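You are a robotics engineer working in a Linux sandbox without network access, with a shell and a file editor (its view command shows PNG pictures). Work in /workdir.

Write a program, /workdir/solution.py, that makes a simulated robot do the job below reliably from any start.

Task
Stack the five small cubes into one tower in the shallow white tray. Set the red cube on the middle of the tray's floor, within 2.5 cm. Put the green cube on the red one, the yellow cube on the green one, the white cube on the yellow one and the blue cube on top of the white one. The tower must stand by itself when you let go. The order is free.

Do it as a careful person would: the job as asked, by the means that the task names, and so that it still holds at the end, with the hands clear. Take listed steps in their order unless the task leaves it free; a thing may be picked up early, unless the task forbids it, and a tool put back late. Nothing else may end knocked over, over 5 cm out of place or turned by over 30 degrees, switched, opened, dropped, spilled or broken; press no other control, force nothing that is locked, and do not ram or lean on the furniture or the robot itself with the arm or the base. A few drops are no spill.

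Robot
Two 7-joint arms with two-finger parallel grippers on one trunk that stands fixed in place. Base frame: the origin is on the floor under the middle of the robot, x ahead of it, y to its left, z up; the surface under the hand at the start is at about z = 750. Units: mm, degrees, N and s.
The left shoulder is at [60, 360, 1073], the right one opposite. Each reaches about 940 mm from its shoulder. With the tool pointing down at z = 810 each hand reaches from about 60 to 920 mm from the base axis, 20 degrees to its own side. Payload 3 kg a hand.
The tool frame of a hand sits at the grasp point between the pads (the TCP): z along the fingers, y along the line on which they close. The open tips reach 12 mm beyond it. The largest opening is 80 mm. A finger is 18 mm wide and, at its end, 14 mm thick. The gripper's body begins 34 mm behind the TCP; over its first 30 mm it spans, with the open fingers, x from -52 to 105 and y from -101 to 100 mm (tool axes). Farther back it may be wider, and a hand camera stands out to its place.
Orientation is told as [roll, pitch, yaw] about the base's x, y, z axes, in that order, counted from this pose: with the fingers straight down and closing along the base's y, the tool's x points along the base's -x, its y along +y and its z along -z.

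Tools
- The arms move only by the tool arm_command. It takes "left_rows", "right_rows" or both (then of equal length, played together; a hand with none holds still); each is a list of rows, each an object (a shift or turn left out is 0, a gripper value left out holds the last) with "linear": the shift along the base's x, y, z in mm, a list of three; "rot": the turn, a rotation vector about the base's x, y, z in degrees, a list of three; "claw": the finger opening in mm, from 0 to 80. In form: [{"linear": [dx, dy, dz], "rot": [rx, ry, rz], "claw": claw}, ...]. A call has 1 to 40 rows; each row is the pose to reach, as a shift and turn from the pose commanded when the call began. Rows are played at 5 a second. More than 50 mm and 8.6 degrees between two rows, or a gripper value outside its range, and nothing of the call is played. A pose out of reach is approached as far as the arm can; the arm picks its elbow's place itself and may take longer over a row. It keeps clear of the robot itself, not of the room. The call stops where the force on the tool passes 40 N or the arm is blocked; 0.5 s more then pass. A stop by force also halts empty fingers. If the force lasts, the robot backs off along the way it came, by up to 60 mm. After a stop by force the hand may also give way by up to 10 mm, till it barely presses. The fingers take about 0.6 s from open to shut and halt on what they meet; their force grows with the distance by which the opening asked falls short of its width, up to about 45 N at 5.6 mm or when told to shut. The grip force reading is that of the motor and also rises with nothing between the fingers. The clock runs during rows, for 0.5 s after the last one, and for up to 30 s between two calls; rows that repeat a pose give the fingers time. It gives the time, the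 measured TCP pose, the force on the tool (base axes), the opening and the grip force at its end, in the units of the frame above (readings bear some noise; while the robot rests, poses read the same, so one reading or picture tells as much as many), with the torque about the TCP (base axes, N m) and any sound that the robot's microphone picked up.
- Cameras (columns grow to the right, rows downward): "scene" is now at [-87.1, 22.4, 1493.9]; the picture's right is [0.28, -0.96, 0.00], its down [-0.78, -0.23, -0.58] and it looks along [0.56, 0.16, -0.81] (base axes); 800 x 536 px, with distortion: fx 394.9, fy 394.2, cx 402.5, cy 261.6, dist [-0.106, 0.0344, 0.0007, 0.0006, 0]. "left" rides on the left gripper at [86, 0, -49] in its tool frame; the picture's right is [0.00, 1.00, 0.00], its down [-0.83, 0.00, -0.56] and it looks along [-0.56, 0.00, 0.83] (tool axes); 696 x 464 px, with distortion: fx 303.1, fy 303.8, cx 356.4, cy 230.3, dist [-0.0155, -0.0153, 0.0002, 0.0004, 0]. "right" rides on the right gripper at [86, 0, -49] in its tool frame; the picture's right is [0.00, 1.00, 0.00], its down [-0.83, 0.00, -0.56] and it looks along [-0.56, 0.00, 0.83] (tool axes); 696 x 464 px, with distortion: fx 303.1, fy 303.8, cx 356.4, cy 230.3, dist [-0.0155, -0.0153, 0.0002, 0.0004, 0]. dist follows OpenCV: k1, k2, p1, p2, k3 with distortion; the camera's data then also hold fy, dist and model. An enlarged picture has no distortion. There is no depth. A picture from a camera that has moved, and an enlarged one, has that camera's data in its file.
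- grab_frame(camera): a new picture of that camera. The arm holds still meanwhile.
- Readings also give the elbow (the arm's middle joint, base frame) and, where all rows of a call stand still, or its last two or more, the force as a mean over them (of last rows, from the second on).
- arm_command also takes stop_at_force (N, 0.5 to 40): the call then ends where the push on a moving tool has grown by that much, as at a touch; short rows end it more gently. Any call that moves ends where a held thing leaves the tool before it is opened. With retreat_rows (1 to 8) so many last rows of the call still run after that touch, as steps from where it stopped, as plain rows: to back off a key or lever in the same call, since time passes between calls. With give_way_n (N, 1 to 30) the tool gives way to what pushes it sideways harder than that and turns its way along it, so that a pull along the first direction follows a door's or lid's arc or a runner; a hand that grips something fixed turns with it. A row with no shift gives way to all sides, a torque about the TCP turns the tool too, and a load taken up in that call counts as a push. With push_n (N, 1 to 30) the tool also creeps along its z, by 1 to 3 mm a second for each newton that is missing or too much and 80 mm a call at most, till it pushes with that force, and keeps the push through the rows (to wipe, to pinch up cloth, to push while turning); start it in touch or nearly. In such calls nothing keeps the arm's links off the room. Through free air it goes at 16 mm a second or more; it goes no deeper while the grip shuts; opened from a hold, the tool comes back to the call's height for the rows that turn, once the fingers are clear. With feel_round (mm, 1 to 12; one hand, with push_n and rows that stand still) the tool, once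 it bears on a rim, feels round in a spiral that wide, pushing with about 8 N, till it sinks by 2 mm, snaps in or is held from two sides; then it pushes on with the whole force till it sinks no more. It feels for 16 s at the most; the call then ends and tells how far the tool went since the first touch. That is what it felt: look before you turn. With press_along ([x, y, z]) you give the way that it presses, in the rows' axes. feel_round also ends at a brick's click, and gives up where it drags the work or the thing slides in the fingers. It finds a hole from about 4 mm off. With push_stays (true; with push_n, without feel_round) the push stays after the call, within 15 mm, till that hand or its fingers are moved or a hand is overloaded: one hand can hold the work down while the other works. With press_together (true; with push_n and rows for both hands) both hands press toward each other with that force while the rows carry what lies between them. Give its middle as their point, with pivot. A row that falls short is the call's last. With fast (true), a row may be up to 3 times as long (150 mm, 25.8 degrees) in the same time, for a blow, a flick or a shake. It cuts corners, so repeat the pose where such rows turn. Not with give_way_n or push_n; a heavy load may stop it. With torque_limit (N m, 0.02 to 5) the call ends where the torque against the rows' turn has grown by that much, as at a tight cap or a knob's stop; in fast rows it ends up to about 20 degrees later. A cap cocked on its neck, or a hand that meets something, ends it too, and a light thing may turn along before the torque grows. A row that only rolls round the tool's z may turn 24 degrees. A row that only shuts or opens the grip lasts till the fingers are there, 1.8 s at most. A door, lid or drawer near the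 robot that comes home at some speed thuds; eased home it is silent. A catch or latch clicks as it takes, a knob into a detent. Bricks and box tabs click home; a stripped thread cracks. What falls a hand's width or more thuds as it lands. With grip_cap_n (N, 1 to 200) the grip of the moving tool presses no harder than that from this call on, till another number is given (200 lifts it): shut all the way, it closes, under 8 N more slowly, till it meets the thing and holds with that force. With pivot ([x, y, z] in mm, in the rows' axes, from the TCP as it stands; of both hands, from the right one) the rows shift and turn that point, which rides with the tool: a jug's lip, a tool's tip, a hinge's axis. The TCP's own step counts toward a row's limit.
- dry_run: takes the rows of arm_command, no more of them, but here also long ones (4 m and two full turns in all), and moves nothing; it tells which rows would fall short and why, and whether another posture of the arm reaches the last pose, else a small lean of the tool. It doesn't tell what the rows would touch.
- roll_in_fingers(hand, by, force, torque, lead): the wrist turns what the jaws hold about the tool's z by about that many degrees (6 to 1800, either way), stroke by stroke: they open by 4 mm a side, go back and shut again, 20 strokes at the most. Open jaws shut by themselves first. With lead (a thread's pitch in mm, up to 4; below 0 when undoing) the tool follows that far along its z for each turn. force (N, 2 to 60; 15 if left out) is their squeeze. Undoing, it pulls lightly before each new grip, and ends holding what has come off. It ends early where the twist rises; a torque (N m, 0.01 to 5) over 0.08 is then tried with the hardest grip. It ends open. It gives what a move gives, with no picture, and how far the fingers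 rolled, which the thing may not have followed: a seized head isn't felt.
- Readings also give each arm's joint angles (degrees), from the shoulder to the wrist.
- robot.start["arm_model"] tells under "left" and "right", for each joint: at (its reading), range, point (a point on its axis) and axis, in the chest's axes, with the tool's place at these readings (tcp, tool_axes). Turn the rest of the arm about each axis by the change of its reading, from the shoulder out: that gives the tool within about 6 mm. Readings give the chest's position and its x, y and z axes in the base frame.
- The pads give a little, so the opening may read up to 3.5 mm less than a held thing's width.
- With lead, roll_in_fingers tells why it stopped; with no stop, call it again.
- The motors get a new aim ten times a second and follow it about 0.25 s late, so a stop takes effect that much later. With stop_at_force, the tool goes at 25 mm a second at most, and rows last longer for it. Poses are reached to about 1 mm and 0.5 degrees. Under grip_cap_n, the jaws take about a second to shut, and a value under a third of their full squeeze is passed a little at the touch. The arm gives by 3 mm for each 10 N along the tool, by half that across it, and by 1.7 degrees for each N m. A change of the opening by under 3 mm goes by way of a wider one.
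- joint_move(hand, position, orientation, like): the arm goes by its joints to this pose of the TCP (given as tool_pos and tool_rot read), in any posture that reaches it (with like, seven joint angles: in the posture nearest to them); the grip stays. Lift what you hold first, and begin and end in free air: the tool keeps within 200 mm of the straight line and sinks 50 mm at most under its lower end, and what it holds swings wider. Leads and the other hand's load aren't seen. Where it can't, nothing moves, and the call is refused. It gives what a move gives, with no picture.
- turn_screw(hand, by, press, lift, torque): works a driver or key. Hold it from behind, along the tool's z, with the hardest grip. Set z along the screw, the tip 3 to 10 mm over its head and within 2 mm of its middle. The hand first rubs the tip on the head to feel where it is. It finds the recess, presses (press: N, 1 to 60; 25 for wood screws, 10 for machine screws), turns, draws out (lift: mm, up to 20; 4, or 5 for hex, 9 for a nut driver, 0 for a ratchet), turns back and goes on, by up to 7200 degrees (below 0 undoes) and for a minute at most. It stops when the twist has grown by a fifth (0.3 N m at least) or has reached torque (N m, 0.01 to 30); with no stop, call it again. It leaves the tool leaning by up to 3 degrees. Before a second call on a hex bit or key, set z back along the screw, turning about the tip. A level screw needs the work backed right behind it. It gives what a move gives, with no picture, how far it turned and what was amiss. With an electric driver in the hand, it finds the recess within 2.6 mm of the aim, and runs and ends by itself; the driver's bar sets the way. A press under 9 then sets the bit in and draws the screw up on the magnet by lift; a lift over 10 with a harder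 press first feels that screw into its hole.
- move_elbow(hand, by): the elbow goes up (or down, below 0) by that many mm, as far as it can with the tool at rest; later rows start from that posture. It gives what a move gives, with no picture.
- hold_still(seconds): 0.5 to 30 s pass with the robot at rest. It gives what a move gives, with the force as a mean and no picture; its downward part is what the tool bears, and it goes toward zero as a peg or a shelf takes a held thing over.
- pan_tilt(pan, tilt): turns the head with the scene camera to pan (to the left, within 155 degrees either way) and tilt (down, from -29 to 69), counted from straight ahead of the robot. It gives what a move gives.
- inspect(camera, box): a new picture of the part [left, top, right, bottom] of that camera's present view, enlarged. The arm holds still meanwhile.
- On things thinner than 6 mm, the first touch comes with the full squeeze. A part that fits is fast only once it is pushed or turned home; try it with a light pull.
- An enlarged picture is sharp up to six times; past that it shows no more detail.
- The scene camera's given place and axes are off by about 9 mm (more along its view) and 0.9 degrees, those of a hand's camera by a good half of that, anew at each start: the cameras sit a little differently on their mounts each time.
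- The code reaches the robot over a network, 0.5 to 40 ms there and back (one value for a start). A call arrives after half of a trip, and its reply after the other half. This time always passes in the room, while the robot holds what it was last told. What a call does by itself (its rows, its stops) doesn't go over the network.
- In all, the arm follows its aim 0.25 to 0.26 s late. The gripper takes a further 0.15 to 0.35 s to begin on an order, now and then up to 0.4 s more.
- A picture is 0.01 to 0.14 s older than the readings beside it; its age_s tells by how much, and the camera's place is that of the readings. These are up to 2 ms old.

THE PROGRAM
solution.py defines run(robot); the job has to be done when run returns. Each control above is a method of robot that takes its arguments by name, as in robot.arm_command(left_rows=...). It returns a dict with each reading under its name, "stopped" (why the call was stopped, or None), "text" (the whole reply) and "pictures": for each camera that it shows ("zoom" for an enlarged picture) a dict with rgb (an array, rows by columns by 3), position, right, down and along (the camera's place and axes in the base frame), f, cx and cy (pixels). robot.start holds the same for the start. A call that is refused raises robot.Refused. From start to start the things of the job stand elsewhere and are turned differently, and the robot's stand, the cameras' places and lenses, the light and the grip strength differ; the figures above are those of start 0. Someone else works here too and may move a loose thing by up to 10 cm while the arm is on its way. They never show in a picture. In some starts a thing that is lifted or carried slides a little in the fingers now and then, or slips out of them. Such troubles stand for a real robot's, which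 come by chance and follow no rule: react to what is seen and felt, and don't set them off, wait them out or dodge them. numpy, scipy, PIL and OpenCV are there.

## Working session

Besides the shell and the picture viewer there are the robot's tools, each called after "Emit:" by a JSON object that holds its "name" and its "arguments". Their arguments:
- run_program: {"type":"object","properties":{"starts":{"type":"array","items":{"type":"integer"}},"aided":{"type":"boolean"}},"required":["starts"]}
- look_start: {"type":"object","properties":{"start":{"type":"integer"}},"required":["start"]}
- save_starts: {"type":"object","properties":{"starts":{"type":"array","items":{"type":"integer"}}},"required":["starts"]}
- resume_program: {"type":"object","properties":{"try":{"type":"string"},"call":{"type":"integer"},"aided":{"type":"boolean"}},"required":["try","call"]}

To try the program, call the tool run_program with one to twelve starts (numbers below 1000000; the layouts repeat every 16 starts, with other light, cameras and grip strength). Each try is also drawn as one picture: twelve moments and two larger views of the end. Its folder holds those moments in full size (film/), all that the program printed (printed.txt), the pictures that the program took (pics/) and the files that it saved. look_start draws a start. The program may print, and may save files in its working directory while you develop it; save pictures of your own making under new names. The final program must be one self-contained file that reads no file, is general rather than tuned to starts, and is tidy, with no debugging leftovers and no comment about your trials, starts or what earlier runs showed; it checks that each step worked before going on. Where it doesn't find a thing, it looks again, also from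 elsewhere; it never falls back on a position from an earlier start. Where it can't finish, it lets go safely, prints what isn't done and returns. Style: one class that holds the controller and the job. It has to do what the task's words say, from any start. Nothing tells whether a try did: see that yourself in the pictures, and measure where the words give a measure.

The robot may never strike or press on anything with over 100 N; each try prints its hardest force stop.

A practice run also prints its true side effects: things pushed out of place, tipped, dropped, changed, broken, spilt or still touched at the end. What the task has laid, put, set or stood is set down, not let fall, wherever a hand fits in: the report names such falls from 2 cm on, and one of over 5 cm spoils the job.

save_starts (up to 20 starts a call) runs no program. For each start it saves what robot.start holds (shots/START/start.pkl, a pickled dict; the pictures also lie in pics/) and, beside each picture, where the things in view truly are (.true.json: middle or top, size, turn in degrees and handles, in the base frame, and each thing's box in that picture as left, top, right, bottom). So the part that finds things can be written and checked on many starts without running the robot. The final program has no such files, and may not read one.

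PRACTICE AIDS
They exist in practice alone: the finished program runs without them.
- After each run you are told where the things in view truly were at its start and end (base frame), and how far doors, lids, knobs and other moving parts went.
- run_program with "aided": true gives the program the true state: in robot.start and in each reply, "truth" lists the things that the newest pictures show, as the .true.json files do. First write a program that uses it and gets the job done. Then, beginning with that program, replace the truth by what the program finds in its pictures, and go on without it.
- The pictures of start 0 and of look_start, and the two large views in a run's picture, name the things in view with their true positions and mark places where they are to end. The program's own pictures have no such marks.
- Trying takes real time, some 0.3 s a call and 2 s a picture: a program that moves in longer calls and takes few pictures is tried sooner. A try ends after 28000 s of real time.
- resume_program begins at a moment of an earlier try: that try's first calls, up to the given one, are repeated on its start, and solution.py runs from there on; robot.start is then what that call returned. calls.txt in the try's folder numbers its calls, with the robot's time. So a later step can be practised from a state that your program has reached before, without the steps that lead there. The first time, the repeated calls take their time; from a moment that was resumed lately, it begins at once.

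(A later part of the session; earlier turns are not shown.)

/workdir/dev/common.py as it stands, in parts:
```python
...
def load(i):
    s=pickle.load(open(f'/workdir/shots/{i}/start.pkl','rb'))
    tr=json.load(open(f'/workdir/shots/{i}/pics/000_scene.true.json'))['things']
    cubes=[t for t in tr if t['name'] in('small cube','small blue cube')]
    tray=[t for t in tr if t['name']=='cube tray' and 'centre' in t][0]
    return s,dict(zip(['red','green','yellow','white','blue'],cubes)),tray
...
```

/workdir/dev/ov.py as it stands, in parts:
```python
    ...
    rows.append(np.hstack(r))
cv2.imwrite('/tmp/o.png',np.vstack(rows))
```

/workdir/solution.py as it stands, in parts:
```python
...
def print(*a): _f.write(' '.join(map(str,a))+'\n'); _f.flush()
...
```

Emit:
{"name": "run_program", "arguments": {"starts": [1,2,4,5,7,9], "aided": true}}

```text
start 1: the program ran to its end; ended at 149 s after 150 calls; force stops 0; side effects: none; picture: runs/007_start1/film.png
truly, at the start (base frame, mm): small cube middle [488.0, 89.0, 770.0], turned 80.0 degrees; cube tray top [600.0, -100.0, 752.0], turned -94.0 degrees; small cube middle [851.0, -123.0, 770.0], turned -79.0 degrees; small cube middle [727.0, -200.0, 770.0], turned 40.0 degrees; small cube middle [589.0, 272.0, 770.0], turned 28.0 degrees; small blue cube middle [865.0, 186.0, 773.0], turned 4.0 degrees; cube tray middle [600.0, -100.0, 760.0], turned -90.0 degrees; white ribbon connector middle [746.0, 383.0, 753.0], turned -85.0 degrees; mini screwdriver middle [811.0, 181.0, 756.0], turned -106.0 degrees; near silicone mat middle [818.0, 163.0, 752.0], turned -88.0 degrees; white jumper ribbon middle [748.0, 458.0, 771.0]; purple jumper ribbon middle [776.0, 472.0, 774.0];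 navy ribbon plug middle [753.0, 511.0, 768.0], turned -89.0 degrees; purple ribbon connector middle [816.0, 443.0, 753.0], turned -8.0 degrees; white ribbon plug middle [771.0, 509.0, 768.0], turned -89.0 degrees
truly, at the end (base frame, mm): small cube middle [600.0, -99.0, 774.0], turned 90.0 degrees; cube tray top [600.0, -100.0, 752.0], turned -94.0 degrees; small cube middle [598.0, -97.0, 814.0], turned -90.0 degrees; small cube middle [599.0, -97.0, 854.0], turned 0.0 degrees; small cube middle [601.0, -96.0, 894.0], turned 0.0 degrees; small blue cube middle [601.0, -96.0, 934.0], turned 0.0 degrees; cube tray middle [600.0, -100.0, 760.0], turned -90.0 degrees; white jumper ribbon middle [748.0, 458.0, 771.0]; white ribbon connector middle [746.0, 383.0, 753.0], turned -85.0 degrees
truly, parts that move: parts scale tare button slides from 0 (shut) to 2 (open) mm: -0 at the start, -0 to -0 on the way, -0 at the end; coarse current knob turns from 0 (shut) to 270 (open) degrees: 27 at the start, 27 to 27 on the way, 27 at the end

start 2: the program ran to its end; ended at 153 s after 150 calls; force stops 0; side effects: none; picture: runs/007_start2/film.png
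truly, at the start (base frame, mm): small cube middle [495.0, 37.0, 770.0], turned 9.0 degrees; cube tray top [550.0, -100.0, 752.0], turned -94.0 degrees; small cube middle [729.0, -65.0, 770.0], turned -142.0 degrees; small cube middle [813.0, -244.0, 770.0], turned -70.0 degrees; small cube middle [545.0, 227.0, 770.0], turned 76.0 degrees; small blue cube middle [830.0, 243.0, 773.0], turned 170.0 degrees; cube tray middle [550.0, -100.0, 760.0], turned -90.0 degrees; white ribbon connector middle [696.0, 384.0, 753.0], turned -85.0 degrees; mini screwdriver middle [760.0, 181.0, 756.0], turned -106.0 degrees; near silicone mat middle [768.0, 163.0, 752.0], turned -88.0 degrees; white jumper ribbon middle [698.0, 459.0, 771.0]; purple jumper ribbon middle [726.0, 472.0, 774.0]; purple ribbon connector middle [766.0, 443.0, 753.0], turned -8.0 degrees; violet ribbon plug middle [710.0, 506.0, 768.0], turned -89.0 degrees; navy ribbon plug middle [703.0, 511.0, 768.0], turned -89.0 degrees; wired breadboard middle [741.0, 488.0, 756.0], turned -89.0 degrees
truly, at the end (base frame, mm): small cube middle [550.0, -101.0, 774.0], turned 90.0 degrees; cube tray top [550.0, -100.0, 752.0], turned -94.0 degrees; small cube middle [550.0, -103.0, 814.0], turned -180.0 degrees; small cube middle [548.0, -103.0, 854.0], turned -90.0 degrees; small cube middle [549.0, -97.0, 894.0], turned 90.0 degrees; small blue cube middle [549.0, -96.0, 934.0], turned -180.0 degrees; white jumper ribbon middle [698.0, 459.0, 771.0]; white ribbon connector middle [696.0, 384.0, 753.0], turned -85.0 degrees; cube tray middle [550.0, -100.0, 760.0], turned -90.0 degrees; navy ribbon plug middle [703.0, 511.0, 768.0], turned -89.0 degrees; purple jumper ribbon middle [726.0, 472.0, 774.0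]; violet ribbon plug middle [710.0, 506.0, 768.0], turned -89.0 degrees; white ribbon plug middle [721.0, 509.0, 768.0], turned -89.0 degrees; short capacitor middle [742.0, 503.0, 768.0], turned -89.0 degrees; wired breadboard middle [741.0, 488.0, 756.0], turned -89.0 degrees
truly, parts that move: parts scale tare button slides from 0 (shut) to 2 (open) mm: -0 at the start, -0 to -0 on the way, -0 at the end; coarse current knob turns from 0 (shut) to 270 (open) degrees: 27 at the start, 27 to 27 on the way, 27 at the end; fine current knob turns from 0 (shut) to 270 (open) degrees: 185 at the start, 185 to 185 on the way, 185 at the end; coarse voltage knob turns from 0 (shut) to 270 (open) degrees: 40.5 at the start, 40.5 to 40.5 on the way, 40.5 at the end

start 4: the program ran to its end; ended at 147 s after 150 calls; force stops 0; side effects: none; picture: runs/007_start4/film.png
truly, at the start (base frame, mm): small cube middle [496.0, 123.0, 770.0], turned -66.0 degrees; cube tray top [600.0, -150.0, 752.0], turned -94.0 degrees; small cube middle [751.0, -165.0, 770.0], turned 45.0 degrees; small cube middle [773.0, -303.0, 770.0], turned 119.0 degrees; small cube middle [613.0, 191.0, 770.0], turned -59.0 degrees; small blue cube middle [850.0, 111.0, 772.0], turned -113.0 degrees; cube tray middle [600.0, -150.0, 760.0], turned -90.0 degrees; mini screwdriver middle [811.0, 131.0, 756.0], turned -106.0 degrees; white ribbon connector middle [746.0, 333.0, 753.0], turned -85.0 degrees; near silicone mat middle [818.0, 113.0, 752.0], turned -88.0 degrees; white jumper ribbon middle [748.0, 408.0, 771.0]; purple jumper ribbon middle [776.0, 422.0, 774.0]; purple ribbon connector middle [816.0, 393.0, 753.0], turned -8.0 degrees; violet ribbon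 plug middle [760.0, 456.0, 768.0], turned -89.0 degrees; navy ribbon plug middle [753.0, 461.0, 768.0], turned -89.0 degrees; rainbow jumper ribbon middle [846.0, 416.0, 778.0]
truly, at the end (base frame, mm): small cube middle [600.0, -150.0, 774.0], turned 0.0 degrees; cube tray top [600.0, -150.0, 752.0], turned -94.0 degrees; small cube middle [600.0, -150.0, 814.0], turned 0.0 degrees; small cube middle [600.0, -150.0, 854.0], turned 90.0 degrees; small cube middle [600.0, -150.0, 894.0], turned 0.0 degrees; small blue cube middle [600.0, -151.0, 934.0], turned -90.0 degrees; cube tray middle [600.0, -150.0, 760.0], turned -90.0 degrees; white jumper ribbon middle [748.0, 408.0, 771.0]; white ribbon connector middle [746.0, 333.0, 753.0], turned -85.0 degrees; navy ribbon plug middle [753.0, 461.0, 768.0], turned -89.0 degrees
truly, parts that move: parts scale tare button slides from 0 (shut) to 2 (open) mm: -0 at the start, -0 to -0 on the way, -0 at the end; coarse current knob turns from 0 (shut) to 270 (open) degrees: 27 at the start, 27 to 27 on the way, 27 at the end; fine current knob turns from 0 (shut) to 270 (open) degrees: 185 at the start, 185 to 185 on the way, 185 at the end

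start 5: the program ran to its end; ended at 141 s after 150 calls; force stops 0; side effects: none; picture: runs/007_start5/film.png
truly, at the start (base frame, mm): small cube middle [565.0, 176.0, 770.0], turned 166.0 degrees; cube tray top [600.0, -50.0, 752.0], turned -94.0 degrees; small cube middle [780.0, -50.0, 770.0], turned -70.0 degrees; small cube middle [770.0, -229.0, 770.0], turned -142.0 degrees; small cube middle [609.0, 265.0, 770.0], turned 26.0 degrees; small blue cube middle [867.0, 232.0, 773.0], turned 125.0 degrees; cube tray middle [600.0, -50.0, 760.0], turned -90.0 degrees; white ribbon connector middle [746.0, 433.0, 753.0], turned -85.0 degrees; mini screwdriver middle [811.0, 231.0, 756.0], turned -106.0 degrees; near silicone mat middle [818.0, 213.0, 752.0], turned -88.0 degrees; white jumper ribbon middle [748.0, 508.0, 771.0]; purple jumper ribbon middle [776.0, 522.0, 774.0]
truly, at the end (base frame, mm): small cube middle [600.0, -51.0, 774.0], turned -179.0 degrees; cube tray top [600.0, -50.0, 752.0], turned -94.0 degrees; small cube middle [600.0, -53.0, 814.0], turned -90.0 degrees; small cube middle [599.0, -52.0, 854.0], turned -180.0 degrees; small cube middle [599.0, -52.0, 894.0], turned 0.0 degrees; small blue cube middle [599.0, -52.0, 934.0], turned 90.0 degrees; white ribbon connector middle [746.0, 433.0, 753.0], turned -85.0 degrees
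truly, parts that move: parts scale tare button slides from 0 (shut) to 2 (open) mm: -0 at the start, -0 to -0 on the way, -0 at the end; coarse current knob turns from 0 (shut) to 270 (open) degrees: 27 at the start, 27 to 27 on the way, 27 at the end

start 7: the program ran to its end; ended at 152 s after 150 calls; force stops 0; side effects: none; picture: runs/007_start7/film.png
truly, at the start (base frame, mm): small cube middle [484.0, 40.0, 770.0], turned 36.0 degrees; cube tray top [500.0, -100.0, 752.0], turned -94.0 degrees; small cube middle [786.0, -98.0, 770.0], turned -121.0 degrees; small cube middle [641.0, -140.0, 770.0], turned 96.0 degrees; small cube middle [557.0, 119.0, 770.0], turned -110.0 degrees; small blue cube middle [769.0, 160.0, 773.0], turned -109.0 degrees; cube tray middle [500.0, -100.0, 760.0], turned -90.0 degrees; white ribbon connector middle [646.0, 383.0, 753.0], turned -85.0 degrees; mini screwdriver middle [711.0, 181.0, 756.0], turned -106.0 degrees; near silicone mat middle [718.0, 163.0, 752.0], turned -88.0 degrees; white jumper ribbon middle [648.0, 458.0, 771.0]; purple jumper ribbon middle [676.0, 472.0, 774.0]; purple ribbon connector middle [716.0, 443.0, 753.0], turned -8.0 degrees; violet ribbon plug middle [660.0, 506.0, 768.0], turned -89.0 degrees; navy ribbon plug middle [653.0, 511.0, 768.0], turned -89.0 degrees; rainbow jumper ribbon middle [746.0, 466.0, 778.0]
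truly, at the end (base frame, mm): small cube middle [500.0, -100.0, 774.0], turned 90.0 degrees; cube tray top [500.0, -100.0, 752.0], turned -94.0 degrees; small cube middle [501.0, -99.0, 814.0], turned -180.0 degrees; small cube middle [502.0, -99.0, 854.0], turned 90.0 degrees; small cube middle [503.0, -100.0, 894.0], turned -90.0 degrees; small blue cube middle [503.0, -100.0, 934.0], turned -90.0 degrees; white jumper ribbon middle [648.0, 458.0, 771.0]; white ribbon connector middle [646.0, 383.0, 753.0], turned -85.0 degrees; purple jumper ribbon middle [676.0, 472.0, 774.0]; navy ribbon plug middle [653.0, 511.0, 768.0], turned -89.0 degrees; violet ribbon plug middle [660.0, 506.0, 768.0], turned -89.0 degrees; white ribbon plug middle [671.0, 509.0, 768.0], turned -89.0 degrees; cube tray middle [500.0, -100.0, 760.0], turned -90.0 degrees; short capacitor middle [692.0, 502.0, 768.0], turned -89.0 degrees; wired breadboard middle [691.0, 488.0, 756.0], turned -89.0 degrees; medium capacitor middle [702.0, 510.0, 769.0], turned -89.0 degrees
truly, parts that move: parts scale tare button slides from 0 (shut) to 2 (open) mm: -0 at the start, -0 to -0 on the way, -0 at the end; coarse current knob turns from 0 (shut) to 270 (open) degrees: 27 at the start, 27 to 27 on the way, 27 at the end

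start 9: the program ran to its end; ended at 143 s after 150 calls; force stops 0; side effects: none; picture: runs/007_start9/film.png
truly, at the start (base frame, mm): small cube middle [322.0, 155.0, 770.0], turned -130.0 degrees; cube tray top [450.0, -50.0, 752.0], turned -94.0 degrees; small cube middle [742.0, -139.0, 770.0], turned 3.0 degrees; small cube middle [551.0, -176.0, 770.0], turned -48.0 degrees; small cube middle [451.0, 191.0, 770.0], turned 105.0 degrees; small blue cube middle [700.0, 211.0, 772.0], turned -113.0 degrees; cube tray middle [450.0, -50.0, 760.0], turned -90.0 degrees; mini screwdriver middle [661.0, 231.0, 756.0], turned -106.0 degrees; near silicone mat middle [668.0, 213.0, 752.0], turned -88.0 degrees; white ribbon connector middle [596.0, 433.0, 753.0], turned -85.0 degrees; white jumper ribbon middle [598.0, 508.0, 771.0]; purple jumper ribbon middle [626.0, 522.0, 774.0]; purple ribbon connector middle [666.0, 493.0, 753.0], turned -8.0 degrees; rainbow jumper ribbon middle [696.0, 516.0, 778.0]; green craft mat middle [672.0, 514.0, 751.0], turned -89.0 degrees; four-way jumper plug middle [745.0, 30.0, 751.0], turned -121.0 degrees
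truly, at the end (base frame, mm): small cube middle [450.0, -50.0, 774.0], turned -90.0 degrees; cube tray top [450.0, -50.0, 752.0], turned -94.0 degrees; small cube middle [449.0, -50.0, 814.0], turned 0.0 degrees; small cube middle [449.0, -50.0, 854.0], turned -90.0 degrees; small cube middle [449.0, -49.0, 894.0], turned 90.0 degrees; small blue cube middle [449.0, -50.0, 934.0], turned -90.0 degrees; white ribbon connector middle [596.0, 433.0, 753.0], turned -85.0 degrees; white jumper ribbon middle [598.0, 508.0, 771.0]; purple jumper ribbon middle [626.0, 522.0, 774.0]; navy ribbon plug middle [603.0, 561.0, 768.0], turned -89.0 degrees; violet ribbon plug middle [610.0, 556.0, 768.0], turned -89.0 degrees; parts scale tare button middle [539.0, -620.0, 769.0], slid to -0.0 (shut 0.0, open 2.0); white ribbon plug middle [621.0, 559.0, 768.0], turned -89.0 degrees; purple ribbon plug middle [635.0, 561.0, 768.0], turned -89.0 degrees; short capacitor middle [642.0, 552.0, 768.0], turned -89.0 degrees; parts scale middle [625.0, -565.0, 759.0], turned -90.0 degrees
truly, parts that move: parts scale tare button slides from 0 (shut) to 2 (open) mm: -0 at the start, -0 to -0 on the way, -0 at the end
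```

```bash
cd /workdir; cat > dev/dist.py <<'E'
import sys,re,glob,numpy as np
for d in sorted(glob.glob('/workdir/runs/00[67]*')):
    import os
    f=d+'/trace.txt' if os.path.exists(d+'/trace.txt') else d+'/printed.txt'
    L=open(f).read().split('\n'); last='';cur=None;rels=[]
    for l in L:
        if l.startswith('plan'): cur=l.split()[1]
        if l.startswith('       '):
            n=l.split()[0]
            if last in('park','cal','over','hover','down','pan','away') or (n!=cur and last not in('touch','claw','near')): print(d[-11:],last,cur,l)
        elif l.startswith('rel'): rels.append(np.array([float(x) for x in l[5:-1].split()]))
        elif 'TRAY' in l: print(d[-11:],l)
        elif l: last=l.split()[0]
    r=np.array(rels).reshape(5,4,3); print(d[-11:],'max slide',np.round(np.abs(r-r[:,:1]).max((1,2)),1))
E
python3 dev/dist.py; grep -A9 "^hover" runs/007_start2/trace.txt | grep -v plan | cut -c1-105 | head -20;  grep  "^near\|^touch\|wait\|^above" runs/007_start2/trace.txt | cut -c1-105
```

```text
/006_start0 max slide [0.6 1.  0.6 0.8 0.8]
006_start10 max slide [0.9 0.8 0.4 0.9 0.5]
/006_start3 max slide [0.8 0.8 0.7 1.1 0.8]
/006_start6 max slide [0.9 0.9 1.  0.3 0.8]
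/007_start1 max slide [0.6 0.8 0.6 1.  0.4]
/007_start2 max slide [0.7 0.8 1.2 0.5 0.8]
/007_start4 max slide [0.7 0.5 0.7 0.6 0.9]
/007_start5 max slide [0.7 0.8 0.6 0.8 0.9]
/007_start7 max slide [0.6 0.9 0.8 0.8 0.7]
/007_start9 max slide [0.8 0.9 0.6 0.8 0.9]
hover left t 18.4 want [495.  37. 833.] [496.3, 35.7, 832.1] [-0.1, -0.2, -81.1] F [0.0, 0.6, 1.2] open 8
down left t 19.7 want [495.  37. 773.] [496.0, 36.4, 774.3] [0.0, -0.3, -81.0] F [1.0, -0.5, 0.8] open 80
  wait left t 20.8 want [495.  37. 773.] [495.9, 36.9, 774.3] [0.0, -0.2, -81.0] F [-0.4, 0.4, -0.4] open
claw left t 22.4 want None [495.9, 36.9, 774.4] [0.0, 0.1, -81.0] F [-0.4, -0.1, -0.6] open 39.4 36.4 sto
       red [496.0, 37.0, 770.0] 9.0 0
lift left t 23.6 want [495.  37. 833.] [496.7, 36.4, 832.7] [0.0, 0.1, -81.0] F [0.2, 0.8, -0.2] open 39.
       red [497.0, 37.0, 828.0] 9.0 0
  wait left t 24.6 want [495.  37. 833.] [496.8, 36.7, 832.3] [0.0, 0.1, -81.0] F [-0.1, -0.1, 0.2] open 
       red [497.0, 37.0, 828.0] 9.0 0
--
hover right t 54.6 want [729. -65. 833.] [730.0, -68.5, 831.5] [0.0, 0.2, 37.8] F [0.6, 0.0, 0.6] open 79
down right t 56.0 want [729. -65. 773.] [729.6, -67.1, 773.2] [0.0, 0.2, 37.8] F [-0.3, -0.4, 0.7] open 7
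  wait right t 57.0 want [729. -65. 773.] [729.5, -67.1, 773.3] [0.0, 0.1, 37.8] F [-0.6, 0.7, 0.4] open 
claw right t 58.2 want None [729.5, -67.0, 773.3] [0.0, 0.1, 37.8] F [0.2, 0.1, -0.2] open 39.6 36.2 stop
       green [730.0, -66.0, 770.0] -142.0 0
lift right t 59.4 want [729. -65. 833.] [730.1, -66.1, 832.9] [0.0, 0.2, 37.8] F [0.2, -0.9, 0.2] open 39
       green [731.0, -66.0, 829.0] -142.0 0
  wait right t 60.4 want [729. -65. 833.] [730.1, -66.2, 833.2] [0.0, 0.1, 37.8] F [0.3, 0.0, 0.0] open 3
       green [731.0, -66.0, 830.0] -142.0 0
--
  wait left t 20.8 want [495.  37. 773.] [495.9, 36.9, 774.3] [0.0, -0.2, -81.0] F [-0.4, 0.4, -0.4] open
  wait left t 24.6 want [495.  37. 833.] [496.8, 36.7, 832.3] [0.0, 0.1, -81.0] F [-0.1, -0.1, 0.2] open 
above left t 29.9 want [550.1 -99.5 810. ] [549.2, -100.2, 808.5] [0.0, 0.0, 0.1] F [-0.2, 0.0, 0.3] open
near left t 31.1 want [ 550.2 -100.2  783.5] [548.9, -99.5, 784.4] [-0.1, 0.0, 0.1] F [0.0, -0.5, -0.2] o
  wait left t 32.1 want [ 550.2 -100.2  783.5] [549.0, -99.4, 784.1] [-0.1, 0.0, 0.1] F [-1.3, 0.1, -0.1]
touch left t 34.4 want [ 550.2 -100.2  772.5] [549.9, -101.0, 778.4] [-0.1, 0.0, 0.1] F [0.6, 0.2, 0.1] o
  wait right t 57.0 want [729. -65. 773.] [729.5, -67.1, 773.3] [0.0, 0.1, 37.8] F [-0.6, 0.7, 0.4] open 
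  wait right t 60.4 want [729. -65. 833.] [730.1, -66.2, 833.2] [0.0, 0.1, 37.8] F [0.3, 0.0, 0.0] open 3
above right t 65.8 want [ 549.1 -100.7  834. ] [548.7, -103.4, 834.0] [-0.1, 0.0, 0.0] F [-0.9, 0.5, 0.1]
near right t 67.5 want [ 548.7 -101.4  822. ] [547.7, -102.4, 821.3] [-0.2, 0.0, 0.0] F [0.5, 0.3, 0.0] o
  wait right t 68.5 want [ 548.7 -101.4  822. ] [547.7, -102.5, 821.2] [-0.1, 0.0, 0.0] F [-0.3, -0.8, 0.
touch right t 70.6 want [ 548.7 -101.4  811. ] [548.8, -102.4, 817.2] [-0.1, 0.0, 0.0] F [0.3, -0.6, -0.2
  wait right t 80.9 want [ 813. -244.  773.] [812.0, -243.2, 775.6] [0.0, 0.1, 20.0] F [-0.2, -0.3, -0.5]
  wait right t 85.0 want [ 813. -244.  833.] [812.4, -241.3, 835.1] [0.0, 0.1, 20.0] F [-0.4, 0.0, 0.3] o
above right t 90.3 want [ 548.3 -102.5  874. ] [546.8, -105.3, 873.0] [0.3, 0.2, 0.1] F [1.2, 0.6, -0.7] 
near right t 91.9 want [ 548.8 -103.3  865. ] [547.0, -104.9, 865.8] [0.3, 0.2, 0.1] F [-0.3, 0.5, 0.2] o
  wait right t 92.9 want [ 548.8 -103.3  865. ] [547.1, -104.9, 865.7] [0.3, 0.2, 0.1] F [-0.5, -0.2, 0.4
touch right t 95.1 want [ 548.8 -103.3  854. ] [547.7, -103.3, 859.4] [0.3, 0.2, 0.1] F [0.3, -1.1, 0.6] 
  wait left t 107.8 want [545. 227. 773.] [543.3, 232.9, 771.4] [-0.2, -0.1, -13.6] F [0.0, 0.8, -0.2] op
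  wait left t 111.4 want [545. 227. 833.] [544.5, 233.6, 830.0] [-0.2, -0.1, -13.6] F [0.5, -0.4, 0.5] op
above left t 115.7 want [ 544.5 -102.8  914. ] [544.0, -98.0, 913.2] [-0.2, 0.0, 0.3] F [0.1, 0.1, -0.2] 
near left t 116.6 want [ 545.  -103.   900.2] [545.6, -96.9, 898.6] [-0.3, 0.0, 0.3] F [0.0, -0.1, -0.9] 
  wait left t 117.7 want [ 545.  -103.   900.2] [545.4, -96.9, 898.7] [-0.3, 0.0, 0.3] F [-0.1, -0.2, -0.
touch left t 119.5 want [ 545.  -103.   889.2] [545.5, -97.0, 895.4] [-0.2, 0.0, 0.3] F [-0.1, -0.6, -0.3
  wait left t 131.5 want [830. 243. 776.] [829.0, 243.1, 774.5] [0.0, 0.0, -10.2] F [-0.5, -1.2, 0.2] ope
  wait left t 136.0 want [830. 243. 836.] [828.8, 241.9, 836.1] [0.0, 0.0, -10.2] F [-0.1, -0.3, -0.4] op
above left t 141.4 want [547.7 -97.4 954. ] [545.0, -98.5, 952.9] [0.2, -0.1, -0.3] F [0.2, 0.8, 0.6] ope
near left t 142.3 want [548.  -96.5 940.9] [546.4, -97.2, 939.1] [0.1, -0.1, -0.3] F [-0.7, -1.3, -0.5] o
  wait left t 143.4 want [548.  -96.5 940.9] [546.4, -97.3, 939.2] [0.2, -0.1, -0.3] F [0.2, 0.5, -0.5] o
touch left t 145.7 want [548.  -96.5 929.9] [547.6, -96.8, 935.1] [0.1, -0.1, -0.3] F [1.0, 0.1, 0.8] ope
```

```bash
cd /workdir/dev; cat > stage.py <<'E'
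from common import *
import sys
L=pickle.load(open(f'/workdir/runs/{sys.argv[1]}/log.pkl','rb'))
ims=[]
for n in sys.argv[2:]:
  for st in ['hover','gripped','side','above','placed','away']:
    e=[e for e in L if e['tag']==st+' '+n][0]
    im=e['pic']['rgb'][:,:,::-1].copy(); cv2.putText(im,e['tag'],(5,20),0,.7,(255,255,255),2); ims.append(cv2.resize(im,(522,348),interpolation=cv2.INTER_AREA))
cv2.imwrite('/tmp/o.png',np.vstack([np.hstack(ims[i:i+3]) for i in range(0,len(ims),3)]))
E
python3 stage.py 007_start2 red white; cp /tmp/o.png /tmp/o1.png; python3 stage.py 006_start10 blue;  cp /tmp/o.png /tmp/o2.png; python3 stage.py 006_start3 blue; python3 -c "
import cv2,numpy as np
cv2.imwrite('/tmp/o2.png',np.vstack([cv2.imread('/tmp/o2.png'),cv2.imread('/tmp/o.png')]))"
```

```text
(no output)
```

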